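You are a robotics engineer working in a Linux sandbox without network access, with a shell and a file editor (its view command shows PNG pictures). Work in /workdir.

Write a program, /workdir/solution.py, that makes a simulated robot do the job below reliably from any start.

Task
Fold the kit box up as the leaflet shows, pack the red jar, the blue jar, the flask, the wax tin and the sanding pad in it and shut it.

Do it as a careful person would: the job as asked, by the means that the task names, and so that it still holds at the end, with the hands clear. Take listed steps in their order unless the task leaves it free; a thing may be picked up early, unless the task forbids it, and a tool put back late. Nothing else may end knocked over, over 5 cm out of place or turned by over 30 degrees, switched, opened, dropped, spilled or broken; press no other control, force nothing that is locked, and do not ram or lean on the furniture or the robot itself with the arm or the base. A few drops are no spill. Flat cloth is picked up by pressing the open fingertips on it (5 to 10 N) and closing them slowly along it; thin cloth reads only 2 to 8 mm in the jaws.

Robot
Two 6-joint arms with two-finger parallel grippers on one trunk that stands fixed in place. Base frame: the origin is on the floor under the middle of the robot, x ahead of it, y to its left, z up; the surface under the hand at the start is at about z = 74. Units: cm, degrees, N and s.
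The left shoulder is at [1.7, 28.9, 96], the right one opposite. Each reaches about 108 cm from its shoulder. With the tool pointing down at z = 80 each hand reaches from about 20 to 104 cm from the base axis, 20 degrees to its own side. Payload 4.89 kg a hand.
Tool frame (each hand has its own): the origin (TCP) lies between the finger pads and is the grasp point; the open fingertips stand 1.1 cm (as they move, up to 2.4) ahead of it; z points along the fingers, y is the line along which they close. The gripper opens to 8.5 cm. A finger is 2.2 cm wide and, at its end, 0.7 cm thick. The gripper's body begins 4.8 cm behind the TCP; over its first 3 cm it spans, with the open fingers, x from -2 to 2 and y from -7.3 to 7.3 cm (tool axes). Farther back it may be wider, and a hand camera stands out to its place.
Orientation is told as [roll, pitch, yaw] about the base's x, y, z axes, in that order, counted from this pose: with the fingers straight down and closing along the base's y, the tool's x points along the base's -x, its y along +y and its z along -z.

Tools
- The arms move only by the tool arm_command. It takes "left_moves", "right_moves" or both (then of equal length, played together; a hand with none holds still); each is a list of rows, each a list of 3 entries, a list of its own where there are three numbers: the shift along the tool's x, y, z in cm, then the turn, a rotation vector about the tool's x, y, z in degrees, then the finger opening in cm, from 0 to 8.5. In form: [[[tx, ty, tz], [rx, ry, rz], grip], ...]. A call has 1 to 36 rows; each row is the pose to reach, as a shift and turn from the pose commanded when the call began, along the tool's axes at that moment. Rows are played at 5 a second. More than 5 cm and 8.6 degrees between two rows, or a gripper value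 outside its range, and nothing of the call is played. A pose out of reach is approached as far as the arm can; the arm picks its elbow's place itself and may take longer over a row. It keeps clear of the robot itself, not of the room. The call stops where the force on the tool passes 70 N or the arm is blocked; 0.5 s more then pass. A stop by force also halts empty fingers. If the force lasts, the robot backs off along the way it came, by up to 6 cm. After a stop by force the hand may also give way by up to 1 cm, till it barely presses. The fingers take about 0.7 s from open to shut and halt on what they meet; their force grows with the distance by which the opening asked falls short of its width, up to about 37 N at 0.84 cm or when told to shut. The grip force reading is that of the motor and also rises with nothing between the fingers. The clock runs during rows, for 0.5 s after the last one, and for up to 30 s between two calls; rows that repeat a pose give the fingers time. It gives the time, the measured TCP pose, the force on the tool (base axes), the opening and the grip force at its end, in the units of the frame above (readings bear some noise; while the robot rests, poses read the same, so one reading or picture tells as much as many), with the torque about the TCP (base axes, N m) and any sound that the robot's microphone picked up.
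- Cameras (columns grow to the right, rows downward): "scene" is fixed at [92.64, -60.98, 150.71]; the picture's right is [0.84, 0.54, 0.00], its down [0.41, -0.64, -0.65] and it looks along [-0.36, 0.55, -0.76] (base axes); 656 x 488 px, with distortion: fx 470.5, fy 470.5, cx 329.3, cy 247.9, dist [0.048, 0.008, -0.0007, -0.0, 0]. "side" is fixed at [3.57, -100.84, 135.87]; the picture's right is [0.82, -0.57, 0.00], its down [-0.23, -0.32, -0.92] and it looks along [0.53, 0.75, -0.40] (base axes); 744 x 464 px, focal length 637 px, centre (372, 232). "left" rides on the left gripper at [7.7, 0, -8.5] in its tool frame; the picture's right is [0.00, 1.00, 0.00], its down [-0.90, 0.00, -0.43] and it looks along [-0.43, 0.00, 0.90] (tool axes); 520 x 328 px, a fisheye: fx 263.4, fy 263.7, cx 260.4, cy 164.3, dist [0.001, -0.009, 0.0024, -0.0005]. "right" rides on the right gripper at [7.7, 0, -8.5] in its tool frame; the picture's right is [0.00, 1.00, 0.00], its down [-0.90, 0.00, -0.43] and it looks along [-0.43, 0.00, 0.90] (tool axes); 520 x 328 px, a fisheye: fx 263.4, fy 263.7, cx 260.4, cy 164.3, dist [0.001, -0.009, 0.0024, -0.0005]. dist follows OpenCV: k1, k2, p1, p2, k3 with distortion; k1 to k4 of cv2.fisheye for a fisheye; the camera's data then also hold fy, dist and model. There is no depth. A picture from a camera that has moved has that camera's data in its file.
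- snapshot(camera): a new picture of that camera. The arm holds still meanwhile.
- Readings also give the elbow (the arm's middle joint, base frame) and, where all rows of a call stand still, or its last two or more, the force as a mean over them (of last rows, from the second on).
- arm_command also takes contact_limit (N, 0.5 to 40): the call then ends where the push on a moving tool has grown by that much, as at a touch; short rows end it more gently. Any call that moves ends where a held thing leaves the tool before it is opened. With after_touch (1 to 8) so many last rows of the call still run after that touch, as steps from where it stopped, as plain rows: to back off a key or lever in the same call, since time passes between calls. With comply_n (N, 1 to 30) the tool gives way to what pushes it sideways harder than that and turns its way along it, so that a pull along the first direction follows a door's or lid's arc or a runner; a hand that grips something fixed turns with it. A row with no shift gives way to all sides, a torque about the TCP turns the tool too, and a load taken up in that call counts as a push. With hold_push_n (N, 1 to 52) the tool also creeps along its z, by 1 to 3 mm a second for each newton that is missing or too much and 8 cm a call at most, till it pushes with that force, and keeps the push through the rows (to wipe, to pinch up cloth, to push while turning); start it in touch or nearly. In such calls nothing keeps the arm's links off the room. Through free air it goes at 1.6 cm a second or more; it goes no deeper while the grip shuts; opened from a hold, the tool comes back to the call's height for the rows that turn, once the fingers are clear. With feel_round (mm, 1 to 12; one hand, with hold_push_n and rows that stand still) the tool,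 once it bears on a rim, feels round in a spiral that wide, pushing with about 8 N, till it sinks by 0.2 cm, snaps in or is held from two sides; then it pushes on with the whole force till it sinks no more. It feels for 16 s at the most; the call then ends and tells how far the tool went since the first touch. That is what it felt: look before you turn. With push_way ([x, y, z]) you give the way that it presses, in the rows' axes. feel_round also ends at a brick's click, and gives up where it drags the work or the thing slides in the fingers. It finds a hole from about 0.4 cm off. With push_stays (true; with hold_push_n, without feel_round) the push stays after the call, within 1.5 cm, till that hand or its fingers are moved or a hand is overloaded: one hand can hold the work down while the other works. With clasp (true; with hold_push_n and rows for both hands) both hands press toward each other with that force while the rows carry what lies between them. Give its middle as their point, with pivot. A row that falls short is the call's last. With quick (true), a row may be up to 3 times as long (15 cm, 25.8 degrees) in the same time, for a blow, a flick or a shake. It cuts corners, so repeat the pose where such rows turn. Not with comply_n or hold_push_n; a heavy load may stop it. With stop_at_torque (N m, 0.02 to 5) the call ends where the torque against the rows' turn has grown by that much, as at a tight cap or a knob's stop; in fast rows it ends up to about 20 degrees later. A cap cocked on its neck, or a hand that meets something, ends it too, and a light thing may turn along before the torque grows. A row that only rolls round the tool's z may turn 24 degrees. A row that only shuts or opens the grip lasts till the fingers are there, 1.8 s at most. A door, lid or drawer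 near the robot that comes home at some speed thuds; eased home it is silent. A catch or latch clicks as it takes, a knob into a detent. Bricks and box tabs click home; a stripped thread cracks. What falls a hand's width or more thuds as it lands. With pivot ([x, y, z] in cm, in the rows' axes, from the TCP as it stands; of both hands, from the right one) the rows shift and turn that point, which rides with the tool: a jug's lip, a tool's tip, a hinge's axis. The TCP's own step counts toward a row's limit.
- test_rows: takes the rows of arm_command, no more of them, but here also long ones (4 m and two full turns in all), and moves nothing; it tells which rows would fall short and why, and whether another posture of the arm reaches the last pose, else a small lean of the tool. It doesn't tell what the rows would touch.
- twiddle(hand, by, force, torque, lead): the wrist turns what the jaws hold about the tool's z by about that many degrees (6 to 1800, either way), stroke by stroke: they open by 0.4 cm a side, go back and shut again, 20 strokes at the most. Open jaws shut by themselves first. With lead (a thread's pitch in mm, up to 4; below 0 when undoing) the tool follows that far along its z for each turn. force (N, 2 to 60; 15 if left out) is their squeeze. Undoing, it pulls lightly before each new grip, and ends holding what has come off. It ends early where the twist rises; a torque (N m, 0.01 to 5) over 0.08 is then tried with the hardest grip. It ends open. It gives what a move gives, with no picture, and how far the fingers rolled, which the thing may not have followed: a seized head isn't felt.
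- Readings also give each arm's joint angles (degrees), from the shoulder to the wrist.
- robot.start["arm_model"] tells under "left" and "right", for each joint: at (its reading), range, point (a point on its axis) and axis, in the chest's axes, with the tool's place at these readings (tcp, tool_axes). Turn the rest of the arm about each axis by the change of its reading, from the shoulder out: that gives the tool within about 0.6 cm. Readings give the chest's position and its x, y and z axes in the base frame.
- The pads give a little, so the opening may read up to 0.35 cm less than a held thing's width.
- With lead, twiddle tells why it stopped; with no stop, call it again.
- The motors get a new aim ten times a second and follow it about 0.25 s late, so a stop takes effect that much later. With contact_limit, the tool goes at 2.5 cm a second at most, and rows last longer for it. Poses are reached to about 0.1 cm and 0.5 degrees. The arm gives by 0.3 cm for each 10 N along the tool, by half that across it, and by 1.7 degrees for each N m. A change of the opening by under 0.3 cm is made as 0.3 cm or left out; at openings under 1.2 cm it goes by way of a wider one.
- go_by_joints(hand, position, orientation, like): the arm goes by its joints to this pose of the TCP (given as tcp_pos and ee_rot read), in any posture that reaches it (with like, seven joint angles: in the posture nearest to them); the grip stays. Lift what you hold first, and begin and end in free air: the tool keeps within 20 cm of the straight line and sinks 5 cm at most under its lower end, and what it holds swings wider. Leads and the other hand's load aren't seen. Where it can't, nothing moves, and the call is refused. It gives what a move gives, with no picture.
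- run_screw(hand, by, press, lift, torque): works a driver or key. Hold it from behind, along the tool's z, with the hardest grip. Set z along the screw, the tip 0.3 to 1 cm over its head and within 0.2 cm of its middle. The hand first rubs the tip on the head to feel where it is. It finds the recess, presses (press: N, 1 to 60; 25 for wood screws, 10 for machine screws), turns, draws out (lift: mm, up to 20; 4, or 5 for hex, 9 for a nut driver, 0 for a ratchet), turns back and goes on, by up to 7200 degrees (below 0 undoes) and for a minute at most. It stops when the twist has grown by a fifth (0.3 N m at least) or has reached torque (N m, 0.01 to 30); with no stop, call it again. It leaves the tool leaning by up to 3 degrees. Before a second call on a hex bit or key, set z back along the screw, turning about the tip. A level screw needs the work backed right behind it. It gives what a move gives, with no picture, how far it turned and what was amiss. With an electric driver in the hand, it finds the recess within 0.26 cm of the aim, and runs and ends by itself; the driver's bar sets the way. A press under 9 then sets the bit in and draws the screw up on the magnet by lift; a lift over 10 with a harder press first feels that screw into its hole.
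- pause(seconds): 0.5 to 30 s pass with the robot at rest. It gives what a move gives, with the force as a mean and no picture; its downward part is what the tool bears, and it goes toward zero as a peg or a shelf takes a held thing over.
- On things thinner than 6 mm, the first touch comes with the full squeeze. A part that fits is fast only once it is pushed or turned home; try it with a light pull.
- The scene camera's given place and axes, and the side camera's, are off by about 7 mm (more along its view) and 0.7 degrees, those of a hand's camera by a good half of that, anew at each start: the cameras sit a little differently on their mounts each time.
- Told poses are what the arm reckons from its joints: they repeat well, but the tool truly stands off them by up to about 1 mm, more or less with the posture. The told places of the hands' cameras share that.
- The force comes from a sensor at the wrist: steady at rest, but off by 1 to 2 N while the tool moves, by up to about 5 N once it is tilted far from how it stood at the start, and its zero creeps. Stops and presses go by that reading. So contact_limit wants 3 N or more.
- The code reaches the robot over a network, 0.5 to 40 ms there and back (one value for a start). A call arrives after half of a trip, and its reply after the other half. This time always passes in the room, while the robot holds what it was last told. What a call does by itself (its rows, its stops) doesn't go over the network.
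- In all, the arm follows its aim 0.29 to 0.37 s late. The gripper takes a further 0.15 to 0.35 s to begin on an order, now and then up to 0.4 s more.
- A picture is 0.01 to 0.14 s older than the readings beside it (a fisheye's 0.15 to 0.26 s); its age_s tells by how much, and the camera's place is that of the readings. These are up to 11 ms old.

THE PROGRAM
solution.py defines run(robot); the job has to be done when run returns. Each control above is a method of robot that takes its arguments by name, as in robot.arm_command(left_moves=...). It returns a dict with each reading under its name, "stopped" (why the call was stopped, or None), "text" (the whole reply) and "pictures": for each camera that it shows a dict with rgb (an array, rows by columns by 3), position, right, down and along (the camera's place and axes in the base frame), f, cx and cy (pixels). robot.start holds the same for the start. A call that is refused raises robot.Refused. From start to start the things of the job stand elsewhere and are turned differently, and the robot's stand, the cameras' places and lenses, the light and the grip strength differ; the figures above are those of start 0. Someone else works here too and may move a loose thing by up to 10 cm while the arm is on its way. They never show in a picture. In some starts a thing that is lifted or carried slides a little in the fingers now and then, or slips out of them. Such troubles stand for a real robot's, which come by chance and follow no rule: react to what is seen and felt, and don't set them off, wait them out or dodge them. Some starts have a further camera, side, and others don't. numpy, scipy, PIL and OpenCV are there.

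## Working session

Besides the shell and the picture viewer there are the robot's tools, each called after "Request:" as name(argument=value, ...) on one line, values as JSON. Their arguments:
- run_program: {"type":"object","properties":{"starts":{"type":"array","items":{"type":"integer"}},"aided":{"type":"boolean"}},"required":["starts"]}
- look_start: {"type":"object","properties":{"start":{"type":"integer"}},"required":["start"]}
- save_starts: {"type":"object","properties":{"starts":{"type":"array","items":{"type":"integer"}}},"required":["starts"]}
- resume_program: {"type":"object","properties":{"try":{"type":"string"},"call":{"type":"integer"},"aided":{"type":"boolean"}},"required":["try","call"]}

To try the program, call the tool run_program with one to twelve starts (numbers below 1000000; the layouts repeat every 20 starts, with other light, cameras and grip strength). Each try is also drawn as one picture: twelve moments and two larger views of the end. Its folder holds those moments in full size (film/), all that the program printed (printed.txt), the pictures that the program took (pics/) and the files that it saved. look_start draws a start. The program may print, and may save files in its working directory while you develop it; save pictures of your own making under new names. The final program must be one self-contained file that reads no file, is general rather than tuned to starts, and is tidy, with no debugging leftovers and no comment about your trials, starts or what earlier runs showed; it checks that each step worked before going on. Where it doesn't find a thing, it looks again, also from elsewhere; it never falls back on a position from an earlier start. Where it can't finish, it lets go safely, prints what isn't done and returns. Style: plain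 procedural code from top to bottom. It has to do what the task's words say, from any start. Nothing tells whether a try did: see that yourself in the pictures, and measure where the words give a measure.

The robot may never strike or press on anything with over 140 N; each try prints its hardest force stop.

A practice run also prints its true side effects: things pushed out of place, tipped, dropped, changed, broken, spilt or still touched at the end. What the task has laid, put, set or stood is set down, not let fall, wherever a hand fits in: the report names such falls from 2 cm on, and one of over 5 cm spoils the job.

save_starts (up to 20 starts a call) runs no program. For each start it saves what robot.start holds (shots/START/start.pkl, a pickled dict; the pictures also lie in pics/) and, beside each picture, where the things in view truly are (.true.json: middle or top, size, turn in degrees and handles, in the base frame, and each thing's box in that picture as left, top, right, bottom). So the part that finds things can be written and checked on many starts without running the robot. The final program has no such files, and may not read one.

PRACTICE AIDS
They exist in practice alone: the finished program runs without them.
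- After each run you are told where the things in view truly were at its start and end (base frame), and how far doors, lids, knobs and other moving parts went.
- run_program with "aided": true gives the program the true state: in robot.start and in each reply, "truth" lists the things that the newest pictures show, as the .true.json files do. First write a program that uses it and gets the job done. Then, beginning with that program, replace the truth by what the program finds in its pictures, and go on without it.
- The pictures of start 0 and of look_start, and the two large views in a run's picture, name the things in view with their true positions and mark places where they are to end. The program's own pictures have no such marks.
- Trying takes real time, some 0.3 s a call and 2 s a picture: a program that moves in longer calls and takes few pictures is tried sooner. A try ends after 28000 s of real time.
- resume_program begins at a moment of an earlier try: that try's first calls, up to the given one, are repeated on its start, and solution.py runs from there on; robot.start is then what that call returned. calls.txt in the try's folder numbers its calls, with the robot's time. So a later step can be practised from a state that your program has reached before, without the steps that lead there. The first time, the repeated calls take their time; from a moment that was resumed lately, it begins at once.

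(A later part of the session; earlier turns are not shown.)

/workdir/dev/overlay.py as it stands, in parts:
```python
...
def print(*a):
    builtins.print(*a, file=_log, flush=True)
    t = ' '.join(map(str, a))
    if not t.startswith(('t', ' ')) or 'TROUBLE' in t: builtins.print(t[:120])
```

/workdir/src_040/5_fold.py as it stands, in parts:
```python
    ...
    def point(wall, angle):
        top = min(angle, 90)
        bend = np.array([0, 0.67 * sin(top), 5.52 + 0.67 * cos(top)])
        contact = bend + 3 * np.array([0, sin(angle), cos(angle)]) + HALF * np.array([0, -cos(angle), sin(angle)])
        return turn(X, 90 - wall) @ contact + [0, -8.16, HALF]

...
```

```bash
cd /workdir; python3 -c "
from PIL import Image, ImageEnhance
im=Image.new('RGB',(1200,1200))
for i,n in enumerate(('479_right','517_right')):
    a=Image.open(f'runs/041_start28/pics/{n}.png')
    for j,box in enumerate(((150,90,230,170),(300,90,380,170))):
        c=a.crop(box).resize((600,600),Image.BICUBIC).point(lambda v:int(255*(v/255)**0.6))
        im.paste(c,(600*j,600*i))
im.save('/tmp/v.png')"; grep -h "look.*lid:\|carry_out shut\|Trying to shut" runs/040_start*/log.txt | sed 's/top:[^ ]* //; s/inner:[^ ]* //' | grep -v "raise\|flap:[0-9]*/[0-9]* lid:[0-9]*/-\?[0-3]\b" | cut -c1-200 | head -70
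```

```text
  t545 look27 err [-0.17  0.05  0.09] lid:1/9 back:36/38
  t551 look28 err [-0.19  0.25 -0.16] lid:11/-0 flap:42/58 ffe:84/90
  t745 look40 err [-0.21 -0.07 -0.48] lid:52/54 ffe:84/90
  t778 look41 err [-0.13  0.14 -0.39] lid:94/95 back:87/88 top:81/94
t778 carry_out shut the box box [67.8 -5.  -1. ] tilt 0 back=88 fbe=90 ffe=90 fs=90 fw=96 flap=85 front=90 inner=85 lid=95 nbe=90 nfe=90 ns=90 nw=97 top=94
  t521 look27 err [0.   0.19 0.  ] lid:6/-0 flap:48/56
  t711 look39 err [-0.15  0.    0.6 ] lid:52/53
  t745 look40 err [0.11 0.13 0.37] lid:94/94 back:87/88 fs:96/90
t745 carry_out shut the box box [63.7 -6.3 -7. ] tilt 0 back=88 fbe=90 ffe=90 fs=90 fw=95 flap=86 front=90 inner=85 lid=94 nbe=90 nfe=90 ns=90 nw=96 top=94
  t502 look26 err [ 0.09 -0.06  0.4 ] lid:2/9 back:36/37
  t670 look38 err [0.08 0.01 0.32] lid:9/-0 flap:46/58
  t695 look39 err [-0.04 -0.01 -0.14] lid:57/55 flap:48/57
  t725 look40 err [0.08 0.01 0.66] lid:94/95 back:87/88 fs:95/90
t725 carry_out shut the box box [ 62.6 -11.6   2. ] tilt 0 back=88 fbe=90 ffe=90 fs=90 fw=96 flap=85 front=90 inner=85 lid=95 nbe=90 nfe=90 ns=90 nw=95 top=94
  t538 look28 err [-0.01  0.06 -0.09] lid:0/9 back:37/37
  t727 look41 err [-0.    0.24 -0.25] lid:54/55
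  t758 look42 err [ 0.06  0.14 -0.1 ] lid:93/94 nw:91/96 back:88/88
t758 carry_out shut the box box [69.4 -6.2 10. ] tilt 0 back=88 fbe=90 ffe=90 fs=90 fw=96 flap=86 front=90 inner=86 lid=94 nbe=90 nfe=90 ns=90 nw=96 top=93
  t536 look28 err [-0.22  0.14 -0.38] back:31/37 lid:12/-0 flap:43/58 ffe:83/90
  t765 look46 err [-0.17  0.14 -0.43] back:31/36 lid:11/-0 flap:45/58 ffe:83/90
  t790 look47 err [-0.14 -0.03 -0.22] lid:51/51 ffe:84/90
  t821 look48 err [-0.32  0.2  -0.26] back:2/50 lid:87/48 flap:87/54 ffe:82/90
Trying to shut the box: the lid does not stay shut.
  t829 look49 err [-0.12  0.04 -0.68] back:18/50 lid:76/48 flap:64/54 ffe:85/90
  t836 look50 err [-0.1   0.13 -0.78] back:24/50 lid:71/48 fw:80/96
  t867 look51 err [-0.16  0.01  0.28] nw:88/94 lid:61/63 fw:86/95
  t898 look52 err [-0.21  0.07  0.37] nw:88/94 back:87/88 lid:93/94 fw:87/95
t898 carry_out shut the box box [70.4  0.9 -8. ] tilt 0 back=88 fbe=90 ffe=90 fs=91 fw=95 flap=86 front=90 inner=86 lid=94 nbe=90 nfe=90 ns=91 nw=94 top=94
  t602 look29 err [-0.14 -0.08 -0.45] lid:2/9 back:36/37
  t821 look45 err [ 0.03  0.07 -0.55] lid:11/-0 flap:46/58 back:32/37
  t848 look46 err [-0.1   0.03 -0.18] lid:52/52 top:77/93
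  t880 look47 err [-0.03 -0.03 -0.38] lid:78/77 back:86/86 ffe:84/90
Trying to shut the box: the lid does not stay shut.
  t885 look48 err [-0.02 -0.03 -0.38] nw:101/95 lid:77/77 back:86/86
  t891 look49 err [ 0.    0.04 -0.35] nw:103/95 lid:77/77 back:86/86
  t918 look50 err [-0.1   0.08 -0.28] nw:103/95 lid:75/77 top:77/93
  t951 look51 err [-0.07  0.06 -0.34] nw:102/95 lid:93/94 back:88/88
t951 carry_out shut the box box [70.7  2.8 -7. ] tilt 0 back=88 fbe=90 ffe=90 fs=90 fw=95 flap=86 front=90 inner=86 lid=94 nbe=90 nfe=90 ns=91 nw=95 top=93
  t592 look32 err [-0.02  0.19 -0.21] lid:7/-0 flap:47/56
  t782 look44 err [-0.07  0.26  0.28] lid:51/53 top:77/94
  t815 look45 err [0.1  0.1  0.14] lid:95/94 back:87/88 top:77/94
t815 carry_out shut the box box [68.9  4.7  4. ] tilt 0 back=88 fbe=90 ffe=90 fs=90 fw=95 flap=86 front=90 inner=85 lid=94 nbe=90 nfe=90 ns=90 nw=96 top=94
  t491 look26 err [ 0.08 -0.06  0.18] lid:3/9 back:35/37
  t732 look43 err [-0.04  0.17  0.08] nw:86/94 lid:55/55
  t762 look44 err [0.09 0.12 0.32] nw:87/94 lid:94/94 back:88/88 fs:95/90
t762 carry_out shut the box box [72.3 -2.   5. ] tilt 0 back=88 fbe=90 ffe=90 fs=90 fw=96 flap=85 front=90 inner=86 lid=94 nbe=90 nfe=90 ns=90 nw=94 top=94
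  t586 look30 err [-0.05  0.05  0.06] back:31/37 lid:11/-0 flap:44/57
  t780 look42 err [-0.    0.07 -0.37] lid:51/54
  t812 look43 err [-0.02  0.07  0.4 ] back:88/88 lid:93/94
t812 carry_out shut the box box [66.1 -6.3 -4. ] tilt 0 back=88 fbe=90 ffe=90 fs=90 fw=96 flap=86 front=90 inner=85 lid=94 nbe=90 nfe=90 ns=91 nw=96 top=94
  t526 look27 err [ 0.12 -0.1  -0.03] lid:1/9 back:37/37
  t783 look46 err [-0.12  0.22  0.09] lid:54/56 top:75/95
  t814 look47 err [ 0.09 -0.12 -0.17] lid:94/95 back:87/88
t814 carry_out shut the box box [ 66.1 -11.   10. ] tilt 0 back=88 fbe=90 ffe=90 fs=90 fw=96 flap=85 front=90 inner=84 lid=95 nbe=90 nfe=90 ns=90 nw=96 top=95
  t504 look27 err [-0.1   0.16 -0.59] lid:6/-0 flap:50/58
  t693 look39 err [-0.21 -0.02 -0.55] lid:50/53 top:77/94
  t724 look40 err [-0.11  0.02 -0.34] lid:95/95 back:86/88 top:77/94
t724 carry_out shut the box box [59.3  4.6  2. ] tilt 0 back=88 fbe=90 ffe=90 fs=90 fw=96 flap=85 front=90 inner=85 lid=95 nbe=90 nfe=90 ns=91 nw=96 top=94
  t540 look28 err [-0.07 -0.09  0.14] lid:2/9 back:36/38
  t700 look40 err [ 0.    0.16 -0.12] lid:9/-0 flap:46/58 top:80/94
  t726 look41 err [-0.09  0.15  0.23] lid:56/57 ffe:84/90
  t757 look42 err [-0.05  0.06  0.26] lid:94/95 back:87/88 fw:100/95
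t757 carry_out shut the box box [59.3 -5.7 -9. ] tilt 0 back=88 fbe=90 ffe=90 fs=90 fw=95 flap=85 front=90 inner=85 lid=95 nbe=90 nfe=90 ns=90 nw=96 top=94
```

View /tmp/v.png

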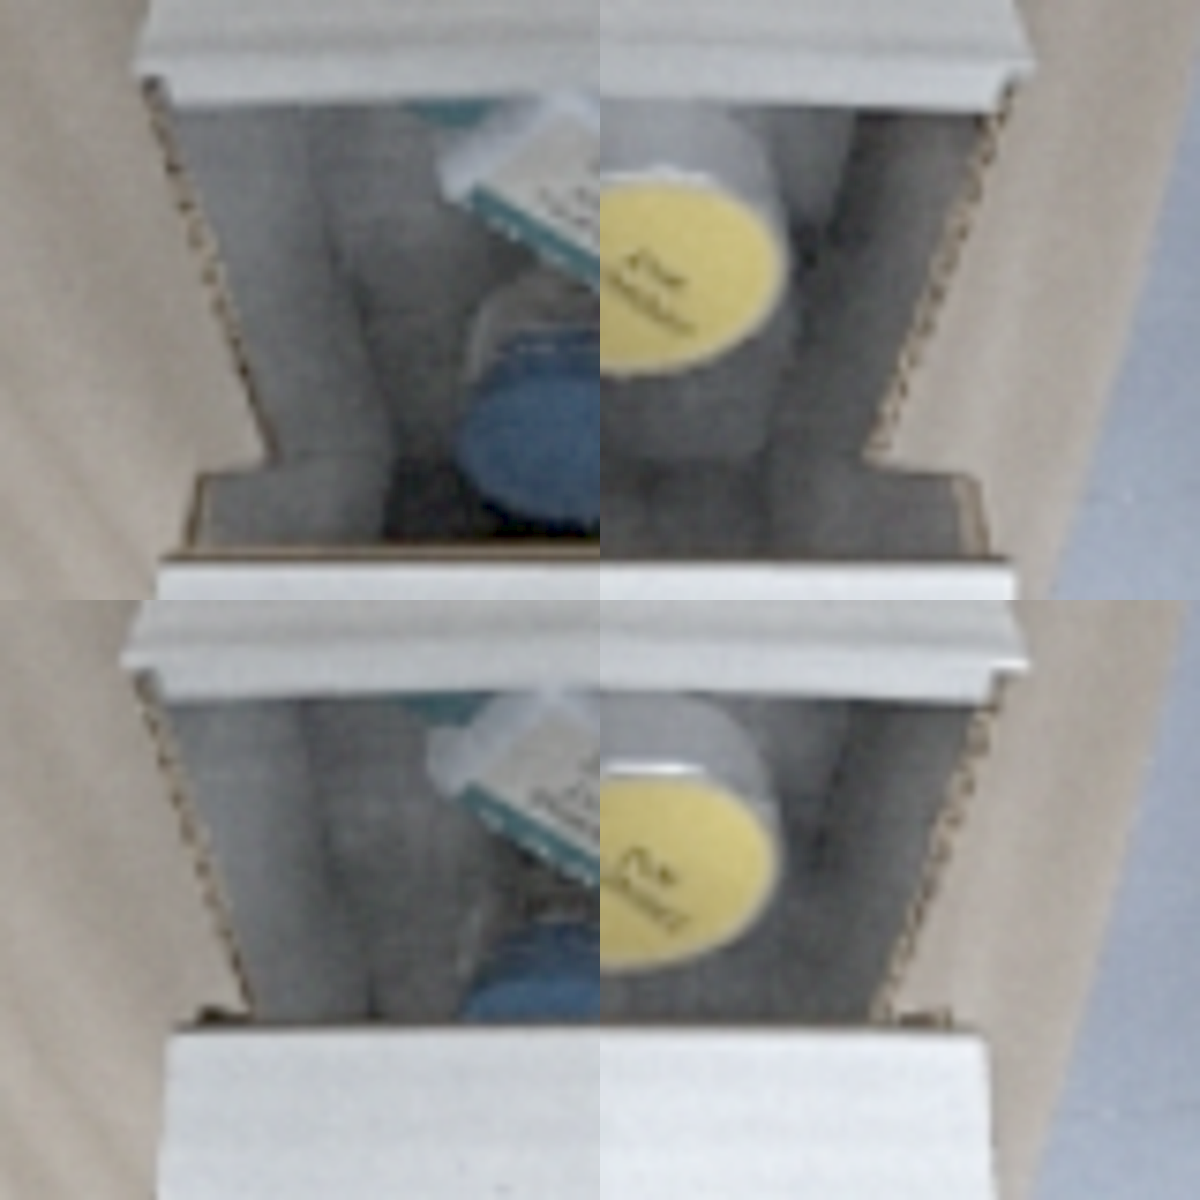

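```bash
cd /workdir; cat src/3_bench.py
```

```text
# ---------------------------------------------------------------- the five things

def rounded(length, width, radius, middle=(0, 0)):
    angles = np.arange(0, 360, 15) + 7.5
    circle = np.c_[cos(angles), sin(angles)]
    return np.sign(circle) * [length / 2 - radius, width / 2 - radius] + radius * circle + middle


def prism(outline, low, high):
    return np.vstack([np.c_[outline, np.full(len(outline), z)] for z in (low, high)])


# name: length, width, corner radius, height, height of the fingertips in the grip, place in the box (x, y, yaw)
THINGS = {'red jar': (4.4, 4.4, 2.2, 3.0, 1.1, (-1.6, -4.0, 80)),
          'blue jar': (4.4, 4.4, 2.2, 3.0, 1.1, (5.1, 3.6, 36)),
          'flask': (7.3, 3.6, 0.7, 2.2, 0.6, (4.5, -2.4, -44)),
          'wax tin': (5.4, 5.4, 2.7, 2.0, 0.55, (-5.7, -0.3, -11)),
          'sanding pad': (6.6, 4.2, 0.1, 2.2, 0.6, (-1.1, 4.9, -3))}


def is_round(name):
    return THINGS[name][0] == THINGS[name][1]


def footprint(name):
    """Points round a thing's rim, in its own frame."""
    corners = rounded(*THINGS[name][:3])
    return np.vstack([corners, (corners + np.roll(corners, 1, 0))[::6] / 2])


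def beyond_thing(name, pose, points):
    """How far flat points lie outside a thing; below 0 inside it."""
    length, width, radius = THINGS[name][:3]
    over = np.abs(seen_from(points, pose)) - [length / 2 - radius, width / 2 - radius]
    return np.linalg.norm(np.maximum(over, 0), axis=-1) + np.minimum(over.max(-1), 0) - radius


def appearances(name, picture):
    """Ways to see a thing: a mask of its colour, the solids that have this colour, and the gap between them in cm."""
    warmth, green, grey = picture['warmth'], picture['green'], picture['grey']
    lid = [prism(rounded(4.4, 4.4, 2.2), 2.2, 3.0)]
    if name == 'red jar':
        return [((warmth > 0.21 + 0.8 * part) & (green < -0.44 * part), lid, 0) for part in (0.3, 0.5)]
    if name == 'blue jar':
        return [((warmth < limit) & (green < 0.11), lid, 0) for limit in (-0.2, -0.35)]
    if name == 'wax tin':
        label = [prism(rounded(4.8, 4.8, 2.4), 1.95, 2.0)]
        return [((warmth > 0.21 + 0.55 * part) & (green > 0.26 * part), label, 0) for part in (0.35, 0.55)]
    if name == 'sanding pad':
        dull = (warmth > -0.35) & (grey > 0.15) & (np.abs(green + 0.02) < 0.07)
        block = [prism(rounded(6.6, 4.2, 0.1), 0, 2.2)]
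        return [(dull & (warmth < limit) & (grey < top), block, 0) for limit, top in ((0.06, 0.85), (0.06, 0.55), (-0.06, 0.85))]
    teal = (warmth < -0.15) & (green > 0.07)
    cap = prism(rounded(1.6, 1.8, 0.1, (2.85, 0)), 0.45, 1.75)
    body = prism(rounded(5.7, 3.6, 0.7, (-0.8, 0)), 0.3, 2.1)
    stripe = prism(rounded(4.4, 0.55, 0.1, (-0.9, 1.03 * S['flip'][1])), 2.15, 2.2)
    return [(teal | (warmth < 0.13) & (grey > low), [body, cap], 0) for low in (0.5, 0.9)] + [(teal, [cap, stripe], 1.6)]


def match_blob(picture, blob, corner, solids, floor, yaws):
    """The pose that brings the solids' outline onto a blob (a mask from this corner on), and how well they overlap."""
    def drawn(pose):
        canvas = np.zeros(blob.shape, np.uint8)
        for solid in solids:
            pixels = project(picture, np.c_[placed(solid[:, :2], pose), solid[:, 2] + TABLE + floor]) - corner
            cv2.fillConvexPoly(canvas, cv2.convexHull(np.int32(pixels * 16)), 1, shift=4)
        return canvas > 0

    def middle(mask):
        return unproject(picture, np.argwhere(mask).mean(0)[::-1] + corner, floor + solids[0][:, 2].mean())[:2]

    def best_of(yaws):
        results = []
        for yaw in yaws:
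            pose = np.r_[centre, yaw]
            for _ in range(2):
                mask = drawn(pose)
                if mask.any():
                    pose[:2] += centre - middle(mask)
            mask = drawn(pose)
            results.append(((mask & blob).sum() / (mask | blob).sum(), pose))
        return max(results, key=lambda result: result[0])

    centre = middle(blob)
    size = drawn(np.r_[centre, 0]).sum()
    if not 0.4 * size < blob.sum() < 2 * size:
        return 0.0, None
    overlap, pose = best_of(yaws)
    return best_of(pose[2] + np.arange(-10, 11, 1.5)) if len(yaws) > 1 and overlap > 0.45 else (overlap, pose)


def over_tray(place):
    return (np.abs(seen_from(np.reshape(place[:2], (1, 2)), S['box'])[0]) < [9.65, 8.16]).all()


def sightings(name, picture):
    """Each place where a picture shows this thing, as (quality, pose)."""
    found, eye = [], camera_of(picture)[0]
    for mask, solids, gap in appearances(name, picture):
        mask = ndimage.binary_opening(mask, np.ones((2, 2)))
        joined = ndimage.binary_dilation(mask, iterations=int(gap * picture['f'] / (eye[2] - TABLE) / 2) + 1) if gap else mask
        labels, _ = ndimage.label(joined)
        for label, (rows, columns) in enumerate(ndimage.find_objects(labels), 1):
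            blob = ndimage.binary_fill_holes(((labels[rows, columns] == label) & mask[rows, columns]))
            if not 40 < blob.sum() < 20000 or picture['black'][rows, columns][blob].mean() > 0.25:
                continue
            place = unproject(picture, np.array([columns.start + columns.stop, rows.start + rows.stop]) / 2, 2)
            steep = (eye[2] - place[2]) / np.linalg.norm(eye - place)
            if steep < 0.5 or inboard(place[:2]) < 0 or abs(place[1]) > 72:
                continue
            margin = max(blob.shape) // 2
            overlap, pose = match_blob(picture, np.pad(blob, margin), np.array([columns.start, rows.start]) - margin, solids,
                                       2 * HALF * over_tray(place), [0] if is_round(name) else np.arange(0, 360, 15))
            if overlap > (0.55 if gap else 0.72) and (name != 'flask' or gap or has_cap(picture, pose)):
                doubts = sum(other == name and np.linalg.norm(pose[:2] - where) < 3 for other, where in S['vacant'])
                found.append((overlap + 0.1 * steep - 0.002 * np.linalg.norm(eye - place) - 0.3 * doubts, pose))
    return found


def has_cap(picture, pose):
    ends = project(picture, np.c_[placed(np.array([[2.9, 0], [-2.9, 0]]), pose), np.full(2, TABLE + 1.3)])
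    return (sample(picture['green'], ends) > 0.06).any()


def spot(name, pictures):
    """Takes the best sighting of a thing as its place. Tells whether there was one."""
    found = [sighting for picture in pictures for sighting in sightings(name, picture)]
    if found:
        S['things'][name] = max(found, key=lambda sighting: sighting[0])[1]
    return bool(found)


# ---------------------------------------------------------------- the bench

CELL = 0.5
MAP_CORNER = np.array([15.0, -85.0])
MAP = np.stack(np.meshgrid(np.arange(210), np.arange(340), indexing='ij'), -1) * CELL + MAP_CORNER


def cells(points):
    index = np.clip(np.rint((points[..., :2] - MAP_CORNER) / CELL).astype(int), 0, np.array(MAP.shape[:2]) - 1)
    return index[..., 0], index[..., 1]


def from_above(pictures, shows):
    """The map cells at which any of the pictures shows something, taking all to lie at the bench's level."""
    level = np.dstack([MAP, np.full(MAP.shape[:2], TABLE)])
    seen = np.zeros(MAP.shape[:2], bool)
    for picture in pictures:
        eye = camera_of(picture)[0]
        close = np.linalg.norm(MAP - eye[:2], axis=-1) < 1.6 * (eye[2] - TABLE)
        seen |= close & (sample(1.0 * shows(picture), project(picture, level)) > 0.5)
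    return seen


def inboard(points):
    """How far flat points lie behind the bench's front edge."""
    start, slope = S['edge']
    return points[..., 0] - start - slope * points[..., 1]


def find_edge(wood):
    solid = ndimage.binary_opening(wood, np.ones((6, 3)))
    columns = solid.any(0) & (np.abs(MAP[0, :, 1]) < 60)
    x, y = MAP[solid.argmax(0), 0, 0][columns], MAP[0, columns, 1]
    lines = [(start, slope) for start in np.arange(20, 70, 0.25) for slope in np.arange(-0.3, 0.31, 0.01)]
    return max(lines, key=lambda line: np.exp(-2 * (x - line[0] - line[1] * y) ** 2).sum())


def beyond_blank(points):
    """About how far flat points of the box frame lie outside the flat blank."""
    return np.min([beyond_piece(corners, points) for _, corners in PIECES], 0)


def blank_guesses(pictures, wood):
    """The likeliest poses of the flat blank: white all over, with wood round it."""
    white = from_above(pictures, lambda p: (np.abs(p['warmth']) < 0.1) & (np.abs(p['green']) < 0.05) & (p['grey'] > 0.8))
    image = np.where(wood, -1.0, 1.0 * white) * (inboard(MAP) > 0)
    patch = np.stack(np.meshgrid(np.arange(-38, 38.1, CELL), np.arange(-38, 38.1, CELL), indexing='ij'), -1)
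    outside = beyond_blank(patch).astype(np.float32)
    ring = (outside > 0.4) & (outside < 2.5)
    pattern = np.float32((outside < 0) / (outside < 0).sum() - ring / ring.sum())
    guesses = []
    for yaw in range(0, 360, 3):
        turned = ndimage.rotate(pattern, yaw, reshape=False, order=1)
        score = cv2.filter2D(np.float32(image), -1, turned, borderType=cv2.BORDER_CONSTANT)
        guesses.append((score.max(), np.r_[MAP[np.unravel_index(score.argmax(), score.shape)], wrap(yaw)]))
    chosen = []
    for _, pose in sorted(guesses, key=lambda guess: -guess[0]):
        if all(abs(wrap(pose[2] - other[2])) > 20 for other in chosen):
            chosen.append(pose)
    return chosen[:3]


def find_blank(pictures, calibrate=False):
    """Finds the bench's edge and the flat blank. Tells whether the blank's outline was seen well."""
    wood = from_above(pictures, lambda picture: picture['woody'])
    S['edge'] = S.get('edge') or find_edge(wood)
    fits, mounts = [], S['mount']
    for guess in blank_guesses(pictures, wood):
        S['box'], S['mount'] = guess, mounts
        fits.append((fit_box(pictures, calibrate=calibrate), S['box'], S['mount']))
    share, S['box'], S['mount'] = max(fits, key=lambda fit: fit[0])
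    return share > 0.45


def map_obstacles(pictures):
    """Whatever stands on the bench besides the blank and the five things: room to it, and a height for it."""
    free = from_above(pictures, lambda picture: picture['woody']) | (inboard(MAP) < 1.5)
    free |= beyond_blank(seen_from(MAP, S['box'])) < 0.6
    for name, pose in S['things'].items():
        free |= beyond_thing(name, pose, MAP) < 1.0
    labels, _ = ndimage.label(ndimage.binary_opening(free, np.ones((3, 3))))
    solid = ndimage.binary_opening(labels != labels[0, 0], np.ones((5, 5)))
    pale = solid & from_above(pictures, lambda p: (np.abs(p['warmth']) < 0.12) & (p['grey'] > 0.75))
    pale = ndimage.binary_opening(ndimage.binary_closing(pale, np.ones((5, 5))), np.ones((14, 14)))
    S['room'] = ndimage.distance_transform_edt(~solid) * CELL
    leaflets = solid & ndimage.binary_dilation(pale, iterations=12)
    depth = ndimage.maximum_filter1d(np.cumsum(leaflets, 0) * CELL, 21, axis=1)
    S['heights'] = np.where(leaflets, np.minimum(5 + 2.2 * depth, 34), 8.0 * solid)
```

```bash
cd /workdir; cat src/4_handling.py; cat build.sh; sed -n 120,200p dev/overlay.py
```

```text
# ---------------------------------------------------------------- getting about

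def hand_points(gap):
    """Points over the fingers, the gripper's body, its camera and the wrist, in the tool frame."""
    blocks = [((0, 0, -6.3), (1.9, 5.8 + 0.18 * gap, 1.7)), ((0, 0, -13.5), (3.7, 3.7, 5.5)), ((0, 0, -24.5), (5, 5, 5.5)),
              ((7.65, 0, -9.35), (1.65, 2.2, 1.9)), ((-4.1, 0, -9.7), (1.1, 2, 2.3))]
    for side in (-1, 1):
        blocks += [((0, side * (gap / 2 + 0.6), tip_length(gap) - 1.9), (1.1, 0.6, 1.9)),
                   ((0, side * (gap / 2 + 1.6), tip_length(gap) - 5.4), (1.4, 1.5, 1.2))]
    lattice = np.array(np.meshgrid([-1, 0, 1], [-1, -0.5, 0, 0.5, 1], [-1, 1])).reshape(3, -1).T
    return np.vstack([np.add(middle, lattice * half) for middle, half in blocks])


def height_map(without=None):
    heights = S['heights'].copy()
    for name, pose in S['things'].items():
        if name != without:
            heights[beyond_thing(name, pose, MAP) < 0.2] = THINGS[name][3] + 0.3
    frames = panel_frames(S['box'], S['fold'])
    card = np.vstack([on_panels(frames, SPREAD), on_panels(frames, EDGES)])
    np.maximum.at(heights, cells(card), card[:, 2] - TABLE)
    return heights


def widened(heights, cm):
    size = 2 * int(cm / CELL) + 1
    return cv2.dilate(heights, cv2.getStructuringElement(cv2.MORPH_ELLIPSE, (size, size)))


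def travel(hand, goal):
    """Goes to a pose by the lowest route that clears everything. Tells whether a held thing was lost on the way."""
    start, held = S[hand], S['held'].get(hand)
    points = hand_points(max(start[2], goal[2]))
    if held:
        points = np.vstack([points, held['points']])
    heights = widened(height_map(held and held['name']), 1.5)
    shares = np.linspace(0, 1, 41)
    poses = [between(hand, start, goal, share) for share in shares]
    bodies = np.array([points @ axes.T for _, axes, _ in poses])
    a, b = start[0][:2], goal[0][:2]
    best = None
    for corners in [[a, b]] + [[a, (x, a[1]), (x, b[1]), b] for x in range(36, 84, 3)]:
        way = np.r_[0, np.cumsum(np.linalg.norm(np.diff(corners, axis=0), axis=1) + 1e-6)]
        track = np.stack([np.interp(shares * way[-1], way, part) for part in np.transpose(corners)], 1)
        needed = (TABLE + 1.5 + heights[cells(bodies[..., :2] + track[:, None])] - bodies[..., 2]).max(1)
        levels = (needed - 0.7 * way[-1] * np.abs(shares - shares[:, None])).max(1)
        levels = np.maximum(ndimage.maximum_filter1d(levels, 3), [place[2] for place, _, _ in poses])
        cost = levels.max() + 0.1 * way[-1] + (2 * max(0, 5 - inboard(track).min()) if held else 0)
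        if best is None or cost < best[0]:
            best = cost, np.c_[track, levels], way[-1]
    _, route, length = best
    stride = int(np.clip(160 / max(length, 1), 1, 5))
    path = [(place, axes, gap) for place, (_, axes, gap) in zip(route, poses)]
    return move({hand: path[:-1:stride] + [path[-1], goal]})


def stand_by(hand):
    pose = at([52, 42 * SIDE[hand], TABLE + 30], posture(0), OPEN)
    if np.linalg.norm(S[hand][0] - pose[0]) > 3:
        travel(hand, pose)


# ---------------------------------------------------------------- looking round

def survey_poses(number):
    """Fingertip place (x, y to the hand's own side), yaw and lean toward the middle for the views from high up."""
    x, y, yaw, lean = ((62, 21, 0, 0), (68, 36, -90, 8), (74, 44, 0, 0), (50, 30, 0, 0), (78, 24, -90, 0))[number]
    return {hand: at([x, y * side, TABLE + 38], posture(yaw * side, lean, -Y * side), OPEN) for hand, side in SIDE.items()}


def survey_view(number):
    move({hand: shifted(S[hand], Z * max(0, TABLE + 38 - tip_of(hand)[2])) for hand in HANDS})
    move(survey_poses(number))
    return photograph(*HANDS)


def search_for(names):
    """Looks over the bench from one place after another till these things have been seen."""
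    missing = list(names)
    for number in (1, 0, 2, 3, 4):
        pictures = survey_view(number)
        missing = [name for name in missing if not spot(name, pictures)]
        if not missing:
            return
    raise Trouble('cannot find the ' + ', the '.join(missing))


def mirror():
    S['flip'] = np.array([1.0, -1.0, 1.0])
    x, y, yaw = S['box']
    S['box'] = np.array([x, -y, wrap(180 - yaw)])
    S['edge'] = S['edge'][0], -S['edge'][1]
    take_poses()


def overview(hand, y):
    """A pose from which a hand's camera sees the box from above."""
    return at_box([0.5, y, 24], posture(0), OPEN)


def survey():
    """Finds the blank, the five things and the obstacles, and learns how the hands' cameras sit."""
    pictures = survey_view(0)
    for number in range(1, 5):
        pictures += survey_view(number)
        if find_blank(pictures, calibrate=True):
            break
    else:
        raise Trouble('cannot find the flat box')
    if abs(wrap(S['box'][2])) > 90:
        mirror()
    missing = [name for name in THINGS if not spot(name, pictures)]
    if missing:
        search_for(missing)
    map_obstacles(pictures)
    for hand, y in ((LID_HAND, 22), (FRONT_HAND, -8)):
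        travel(hand, at_box([2, y, 14], posture(0), OPEN))
    close = photograph(*HANDS)
    before = S['box'], S['fold'], S['mount']
    if fit_box(close) > 0.45 and np.linalg.norm(S['box'][:2] - before[0][:2]) < 0.8:
        S['box'] = before[0]
        fit_box(pictures + close, (4, 3, 2), calibrate=True)
    else:
        find_blank_again()


def find_blank_again():
    for number in range(5):
        pictures = survey_view(number)
        for name in THINGS:
            spot(name, pictures)
        if find_blank(pictures):
            return
    raise Trouble('cannot find the flat box')


# ---------------------------------------------------------------- picking and placing

def crowding(pose, maps):
    """How much of the hand comes near anything, with the nearest counting most."""
    points = hand_points(pose[2]) @ pose[1].T + pose[0]
    return sum(weight * min(6, (heights[cells(points)] > points[:, 2] - TABLE).sum()) for weight, heights in maps)


def crowding_maps(without):
    heights = height_map(without)
    return [(weight, widened(heights, cm)) for weight, cm in ((4, 0), (1.5, 0.5), (0.6, 1), (0.25, 2))]


def best_grip(name, hand):
    """The pose of the open hand round a thing, and by how much it leans."""
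    x, y, yaw = S['things'][name]
    width, tips = THINGS[name][1], THINGS[name][4]
    centre = np.array([x, y, TABLE + tips + 0.7 + 2 * HALF * over_tray([x, y])])
    maps, now = crowding_maps(name), lean_and_yaw(hand, S[hand][1])[1]
    choices = []
    for heading in wrap(np.arange(0, 360, 15) if is_round(name) else yaw + np.array([0, 180])):
        for lean in (0, 12, -12, 24, -24):
            axes = posture(heading) @ turn(Y, lean)
            pose = at(centre + 0.7 * axes[:, 2] + Z * 1.1 * abs(sin(lean)), axes, width + 1.8)
            cost = (crowding(pose, maps) + 0.4 * abs(lean) + 0.01 * abs(heading) + 0.004 * abs(heading - now)
                    + 0.5 * max(0, abs(heading + 40 * SIDE[hand]) - 160) + 15 * max(0, stretch(hand, wrist_of(pose) + 4 * Z) - REACH))
            choices.append((cost, pose, lean, heading))
    return min(choices, key=lambda choice: choice[0])[1:]


def holds(hand, name):
    return reading(hand, 'finger_gap') > THINGS[name][1] - 1.0 and reading(hand, 'finger_force') > 6


def take_hold(name, hand):
    """One try at gripping a thing and lifting it a little."""
    before = S['things'][name]
    travel(hand, with_gap(shifted(best_grip(name, hand)[0], 10 * Z), OPEN))
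    if not spot(name, photograph(hand)):
        S['vacant'].append((name, before[:2]))
        lift(hand, 22)
        if not spot(name, photograph(hand)):
            search_for([name])
        return False
    if np.linalg.norm(S['things'][name][:2] - before[:2]) > 3:
        return False
    pose, lean, heading = best_grip(name, hand)
    move({hand: shifted(pose, 8 * Z)})
    lower(hand, pose, 4.0)
    move({hand: [with_gap(pose, THINGS[name][1] - 0.6)] * 3})
    if holds(hand, name):
        place, floor = np.r_[S['things'][name][:2], heading], TABLE + 2 * HALF * over_tray(S['things'][name])
        rim = np.c_[placed(footprint(name), place), np.full(len(footprint(name)), floor)]
        S['held'][hand] = dict(name=name, lean=lean, place=place, floor=floor, grip=S[hand], points=(rim - S[hand][0]) @ S[hand][1])
        if not move({hand: shifted(S[hand], 2 * Z)}, cm=1.0) and holds(hand, name):
            return True
    open_and_rise(hand, name, 1.8)
    return False


def open_and_rise(hand, name, play_cm):
    S['held'].pop(hand, None)
    move({hand: [with_gap(S[hand], THINGS[name][1] + play_cm)] * 3})
    move({hand: shifted(S[hand], 3 * Z)}, cm=1.5)
    lift(hand, 11)


def holding_at(hand, place, floor):
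    """The hand's pose that has the held thing standing at a place; of the two ways round, the handier."""
    held, maps, choices = S['held'][hand], crowding_maps(S['held'][hand]['name']), []
    for heading in wrap(place[2] + np.array([0, 180])):
        spin = turn(Z, heading - held['place'][2])
        tcp = spin @ (held['grip'][0] - [*held['place'][:2], held['floor']]) + [*place[:2], TABLE + floor]
        pose = tcp, spin @ held['grip'][1], held['grip'][2]
        cost = (crowding(pose, maps[:1]) + 0.02 * abs(heading) + 0.5 * max(0, abs(heading + 40 * SIDE[hand]) - 160)
                + 15 * max(0, stretch(hand, wrist_of(pose)) - REACH))
        choices.append((cost, pose))
    return min(choices, key=lambda choice: choice[0])[1]


def set_down(hand, place, floor, hover, slack):
    """Carries the held thing to a place and lowers it till it stands. Tells whether it was let go there."""
    name = S['held'][hand]['name']
    pose = holding_at(hand, place, floor)
    if not travel(hand, shifted(pose, hover * Z)) and holds(hand, name):
        if not move({hand: shifted(pose, 1.0 * Z)}, cm=0.5, contact_limit=5):
            move({hand: shifted(pose, -0.25 * Z)}, cm=0.2, contact_limit=4)
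        if holds(hand, name):
            if measured(hand)[0][2] - pose[0][2] > slack:
                move({hand: shifted(pose, hover * Z)})
                return False
            open_and_rise(hand, name, 0.7)
            S['things'][name] = np.array(place, float)
            return True
    S['held'].pop(hand)
    S['things'][name] = np.r_[tip_of(hand)[:2], 0]
    move({hand: with_gap(shifted(S[hand], 4 * Z), OPEN)})
    print(f'The {name} slipped out of the fingers.')
    return False


def pick(name):
    """Gives the hand that has picked the thing up."""
    for _ in range(6):
        hand = LID_HAND if S['things'][name][1] > 0 else FRONT_HAND
        stand_by(HANDS[1 - HANDS.index(hand)])
        try:
            if take_hold(name, hand):
                return hand
        except Trouble as trouble:
            print(f'Taking the {name}: {trouble}.')
            let_go()
    raise Trouble(f'cannot pick up the {name}')


def parking_place(name, hand, goal):
    """A free spot near a thing's place that is out of the way of the box, now and at its goal."""
    spots = MAP[::2, ::2].reshape(-1, 2)
    here = S['held'][hand]['place']
    cost = 0.1 * np.linalg.norm(spots - here[:2], axis=1) + np.maximum(0, 11 - S['room'][cells(spots)])
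    cost += 3 * np.maximum(0, 7 - inboard(spots)) + 3 * np.maximum(0, stretch(hand, np.c_[spots, np.full(len(spots), 104)]) - 84)
    cost += 0.2 * np.maximum(0, -spots[:, 1] * SIDE[hand]) + 2 * np.maximum(0, np.abs(spots[:, 1]) - 50)
    near = np.argsort(cost)[:3500]
    spots, cost = spots[near], cost[near]
    for share in np.linspace(0, 1, 5):
        cost += 2 * np.maximum(0, 8.5 - beyond_blank(seen_from(spots, S['box'] + share * (goal - S['box']))))
    cost += 3 * np.maximum(0, 6.5 - beyond_work(seen_from(spots, goal)))
    for other, pose in S['things'].items():
        if other != name:
            cost += 2 * np.maximum(0, 7.5 - beyond_thing(other, pose, spots))
    return np.r_[spots[cost.argmin()], 0]


def put_aside(hand, goal):
    name = S['held'][hand]['name']
    for _ in range(3):
        place = parking_place(name, hand, goal)
        if set_down(hand, place, 0, 3.0, 1.6) or hand not in S['held']:
            return
        S['room'][np.linalg.norm(MAP - place[:2], axis=-1) < 6] = 0
    raise Trouble(f'there is no free spot for the {name}')


# ---------------------------------------------------------------- making room for the work

FINGER_ZONES = [np.add(strip(y0, half, y1, half), [x, 0]) for x, half, y0, y1 in (
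    (16.6, 1.7, 1.9, 5.1), (-16.6, 1.7, 1.9, 5.1), (15.2, 1.8, 22.4, 25.6), (-15.2, 1.8, 22.4, 25.6),
    (0, 2.3, -29.5, -19), (0, 2.2, 33, 37.3))]
ON_THE_BENCH = np.array([(-16.4, 3.5), (-15.1, 24), (0, 35), (0, -22), (-12, -10), (-9, 29)])
FARTHEST_WRISTS = {LID_HAND: np.array([(16.4, 3.5), (15.1, 24)]), FRONT_HAND: np.array([(13.5, -9.3), (13.3, -3.5), (0, 9)])}


def beyond_work(points):
    return np.min([beyond_blank(points)] + [beyond_piece(zone, points) for zone in FINGER_ZONES], 0)


def things_in_the_way(goals):
    """For each thing, which of these goals for the blank it would hinder."""
    hindered = {}
    for name, pose in S['things'].items():
        rim = placed(footprint(name)[::3], pose)
        least = min(1.3, beyond_blank(seen_from(rim, S['box'])).min() - 0.3)
        hindered[name] = np.min([beyond_piece(zone, seen_from(rim, goals)).min(1) for zone in FINGER_ZONES], 0) < 0.7
        for share in (0.25, 0.5, 0.75, 1):
            hindered[name] |= beyond_blank(seen_from(rim, S['box'] + share * (goals - S['box']))).min(1) < least
    return hindered


def plan_work_place():
    """Where the blank is best folded, and the things that must leave for that."""
    if max(S['fold'].values()) > 12:
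        return S['box'], [name for name, hindered in things_in_the_way(S['box'][None]).items() if hindered[0]]
    grid = np.meshgrid(np.arange(40, 86, 0.5), np.arange(-22, 17, 1.0), np.arange(-24, 25, 3.0))
    goals = np.vstack([S['box'], np.reshape(grid, (3, -1)).T])
    spare = np.where(np.arange(len(goals)) > 0, 0.8, 0)
    outline = np.vstack([corners for _, corners in PIECES])
    cost = 25 * np.maximum(0, 0.7 + spare - S['room'][cells(placed(np.vstack([outline, *FINGER_ZONES]), goals))].min(1))
    cost += 12 * np.maximum(0, 0.3 + spare - inboard(placed(ON_THE_BENCH, goals)).min(1))
    for hand, wrists in FARTHEST_WRISTS.items():
        flat = placed(wrists, goals)
        cost += 6 * np.maximum(0, stretch(hand, np.dstack([flat, np.full(flat.shape[:2], 100)])).max(1) + spare - REACH)
    change = np.abs(goals - S['box'])
    cost += 6 * spare + 0.12 * np.hypot(change[:, 0], change[:, 1]) + 0.08 * change[:, 2]
    cost += 0.08 * np.abs(goals[:, 2]) + np.maximum(0, np.abs(goals[:, 2]) - 18) + 0.5 * np.maximum(0, np.abs(goals[:, 1] + 4) - 14)
    near = np.argsort(cost)[:1500]
    goals, cost = goals[near], cost[near]
    least = min(1.2, S['room'][cells(placed(outline, S['box']))].min())
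    for share in (0.25, 0.5, 0.75):
        cost += 15 * np.maximum(0, least - S['room'][cells(placed(outline, S['box'] + share * (goals - S['box'])))].min(1))
    hindered = things_in_the_way(goals)
    best = np.argmin(cost + 4 * sum(hindered.values()))
    return goals[best], [name for name in THINGS if hindered[name][best]]


def drag_blank(goal):
    """Slides the blank over the bench with a finger pressed on each end of it."""
    start = S['box']
    spots = {LID_HAND: np.array([(0, 24), (5, 22), (6, 18), (6, 15)]), FRONT_HAND: np.array([(0, -4), (6, -5)])}
    spots = {hand: options[np.argmax(np.minimum(inboard(placed(options, start)), 3))] for hand, options in spots.items()}

    def pose(hand, box, height):
        return at(in_room([*spots[hand], height], box), posture(box[2]))

    for hand in HANDS:
        travel(hand, pose(hand, start, 6))
    if move({hand: pose(hand, start, 0.8) for hand in HANDS}, cm=1.0, contact_limit=12):
        raise Trouble('something lies on the blank')
    longest = max(np.linalg.norm(pose(hand, goal, 0)[0] - pose(hand, start, 0)[0]) for hand in HANDS)
    steps = int(np.clip(longest / 0.6, 4, 24))
    shares = np.r_[np.zeros(9), np.linspace(0, 1 + 0.4 / max(longest, 1), steps + 1)[1:], [1 + 0.4 / max(longest, 1)] * 2]
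    move({hand: [pose(hand, start + share * (goal - start), 0.8) for share in shares] for hand in HANDS}, hold_push_n=15)
    move({hand: shifted(S[hand], 4 * Z) for hand in HANDS}, cm=1.5)
    S['box'] = goal
    move({LID_HAND: overview(LID_HAND, 22), FRONT_HAND: overview(FRONT_HAND, -8)})
    pictures = photograph(*HANDS)
    for name in THINGS:
        spot(name, pictures)
    if not find_blank(pictures):
        find_blank_again()


def make_room():
    """Moves things aside and slides the blank till there is room for the fingers all round it."""
    for _ in range(10):
        goal, hindering = plan_work_place()
        if hindering:
            hand = pick(hindering[0])
            put_aside(hand, goal)
            stand_by(hand)
        elif np.abs(goal - S['box']).max() > 0.3:
            drag_blank(goal)
        else:
            return
    raise Trouble('there is no room to fold the box')


#!/bin/bash
# ./build.sh            -> clean solution.py (trace lines dropped)
# ./build.sh 'OVERRIDE=1;VERBOSE=0' [state.pkl]  -> with the debug overlay (full log in log.txt); with a state file: for resume_program
cd /workdir
if [ -n "$1" ]; then
  cat src/*.py > solution.py
  printf "\n\nOVERRIDE=0; VERBOSE=0; STOP_AT=''; INHAND=0; RESUME=None\n$1\n" >> solution.py
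  if [ -n "$2" ]; then python3 - "$2" >> solution.py <<'P'
import sys,base64,zlib,os,re
f=sys.argv[1]; w=os.path.basename(f).split('_'); t=float(w[-1][:-4])
what={'sides':'raise the sides','lid':'fold','box':w[1],'wall':'build' if w[1]=='build' else 'raise the back'}[w[2]]
print(f"RESUME=[{what!r},{base64.b64encode(zlib.compress(open(f,'rb').read()))!r}]")
for l in open(os.path.dirname(f)+'/calls.txt'):
    m=re.search(r'([\d.]+) s',l)
    if m and abs(float(m.group(1))-t)<0.7: sys.stderr.write(l[:100]+'\n')
P
  fi
  cat dev/overlay.py >> solution.py
else
  cat src/*.py | grep -v '^ *trace(' > solution.py
fi
python3 -m py_compile solution.py
def trace(text, hand=None):
    extra = f"tip {in_box(tip_of(hand))} F {force(hand)} g {reading(hand, 'finger_gap')} " + ' '.join(f'{_short(n)}={a:.0f}' for n, a in true_folds().items() if n in ('front wall', 'wall top', 'inner wall', 'lid', 'back wall', 'flap') and abs(a) > 2) if hand else ''
    print('    .', now(), text, extra)
_take_hold = take_hold
def take_hold(name, hand):
    r = _take_hold(name, hand)
    if r and INHAND: photograph(hand)
    return r
if RESUME:
    import base64, zlib
    def survey():
        keep = {k: S[k] for k in ('robot', 'reply')}
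        S.update(pickle.loads(zlib.decompress(base64.b64decode(RESUME[1])))); S.update(keep); _absorb(S['reply'])
    _co = carry_out
    def carry_out(what, *a):
        if RESUME[0] and not what.startswith(RESUME[0]): return
        RESUME[0] = None
        return _co(what, *a)
import builtins, atexit
_log = open('log.txt', 'w')
def print(*a):
    builtins.print(*a, file=_log, flush=True)
    t = ' '.join(map(str, a))
    if not t.startswith(('t', ' ')) or 'TROUBLE' in t: builtins.print(t[:120])
```

```bash
cd /workdir; ls; ls *.png dev/*.png /tmp/*.png 2>/dev/null | head -40
```

```text
__pycache__
build.sh
dev
log.txt
mk.sh
pics
runs
shots
solution.py
src
src_040
start0
t
/tmp/a.png
/tmp/m0.png
/tmp/m1.png
/tmp/o.png
/tmp/sv_a.png
/tmp/sv_b.png
/tmp/sv_c.png
/tmp/v.png
```

```bash
cd /workdir; ls runs/ | tr '\n' ' '; ls runs/001*/pics | head -40; ls pics | head
```

```text
002_start0 003_start0 004_start0 005_start0 006_start0 007_start0 008_start0 009_start15 010_start15 011_start15 012_start15 013_start15 014_start15 015_start15 016_start15 017_start15 018_start15 019_start15 020_start15 021_start15 022_start15 023_start15 024_start15 025_start15 026_start15 027_start15 028_start15 029_start15 030_start15 031_start15 032_start15 033_start15 034_start15 035_start2 035_start3 035_start6 035_start8 036_start0 036_start11 036_start13 036_start17 036_start19 036_start5 036_start7 036_start9 037_start0 037_start15 037_start7 037_start9 038_start1 038_start11 038_start17 038_start18 038_start19 038_start2 038_start3 038_start4 038_start5 038_start6 039_start1 039_start11 039_start17 039_start19 039_start2 039_start3 039_start5 039_start6 040_start20 040_start21 040_start26 040_start27 040_start28 040_start29 040_start30 040_start32 040_start33 040_start34 040_start35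 040_start36 041_start28 ls: cannot access 'runs/001*/pics': No such file or directory
```

```bash
cd /workdir; ls runs/002_start0/pics | head -30; python3 - <<'E'
from PIL import Image
import glob
fs=sorted(glob.glob('runs/002_start0/pics/*.png'))
print(len(fs))
W=4; im=Image.new('RGB',(390*W,246*((len(fs)+W-1)//W)))
for i,f in enumerate(fs): im.paste(Image.open(f).resize((390,246)),(390*(i%W),246*(i//W)))
im.save('/tmp/v.png')
E
```

```text
000_left.json
000_left.png
000_right.json
000_right.png
000_scene.json
000_scene.png
000_side.json
000_side.png
002_right.json
002_right.png
004_right.json
004_right.png
006_right.json
006_right.png
010_left.json
010_left.png
012_left.json
012_left.png
019_right.json
019_right.png
020_side.json
020_side.png
11
```

View /tmp/v.png

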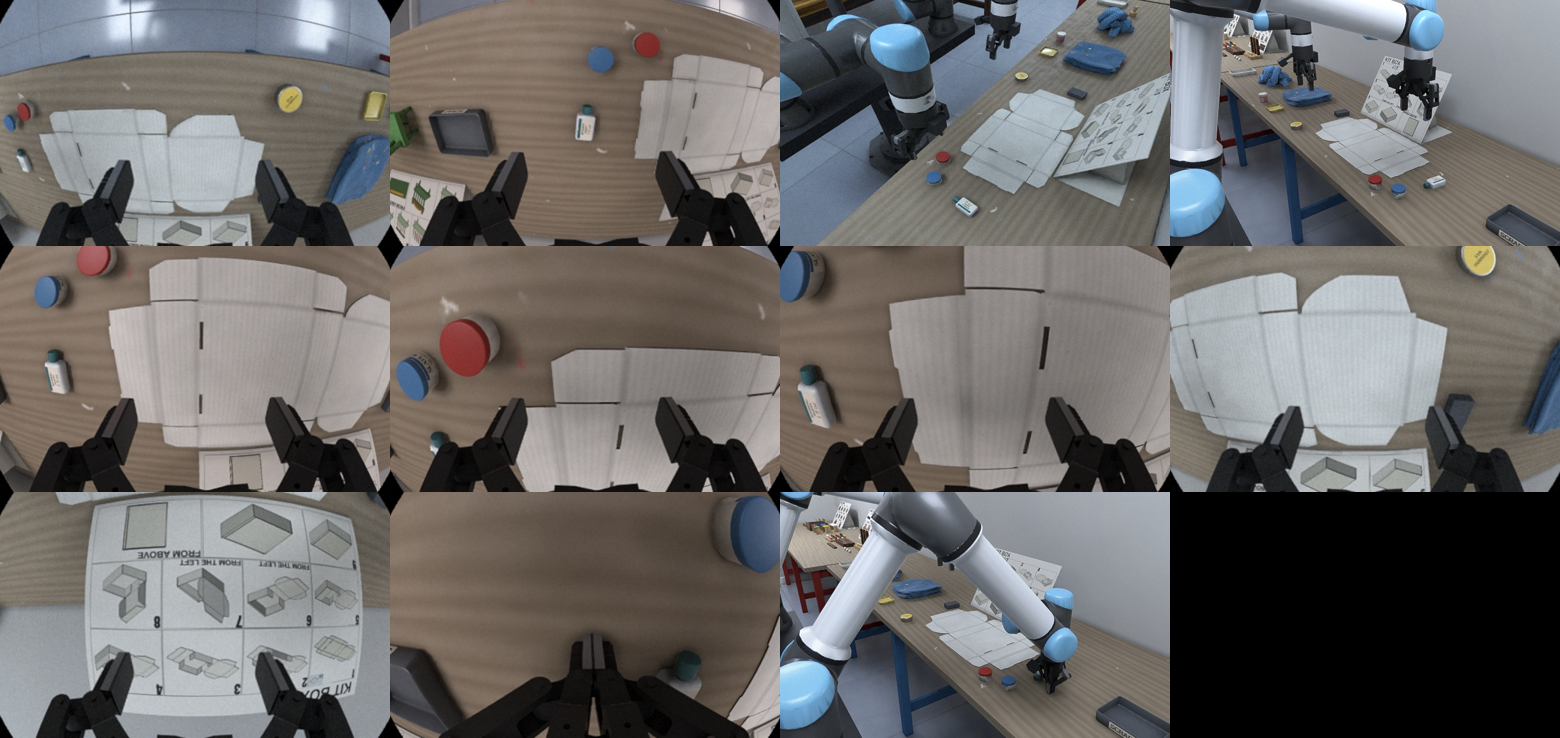

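```bash
cd /workdir; python3 - <<'E'
from PIL import Image
im=Image.open('runs/002_start0/pics/019_right.png').rotate(180).crop((30,20,420,328)).resize((1365,1078),Image.BICUBIC)
im.save('/tmp/v.png')
E
```

```text
(no output)
```

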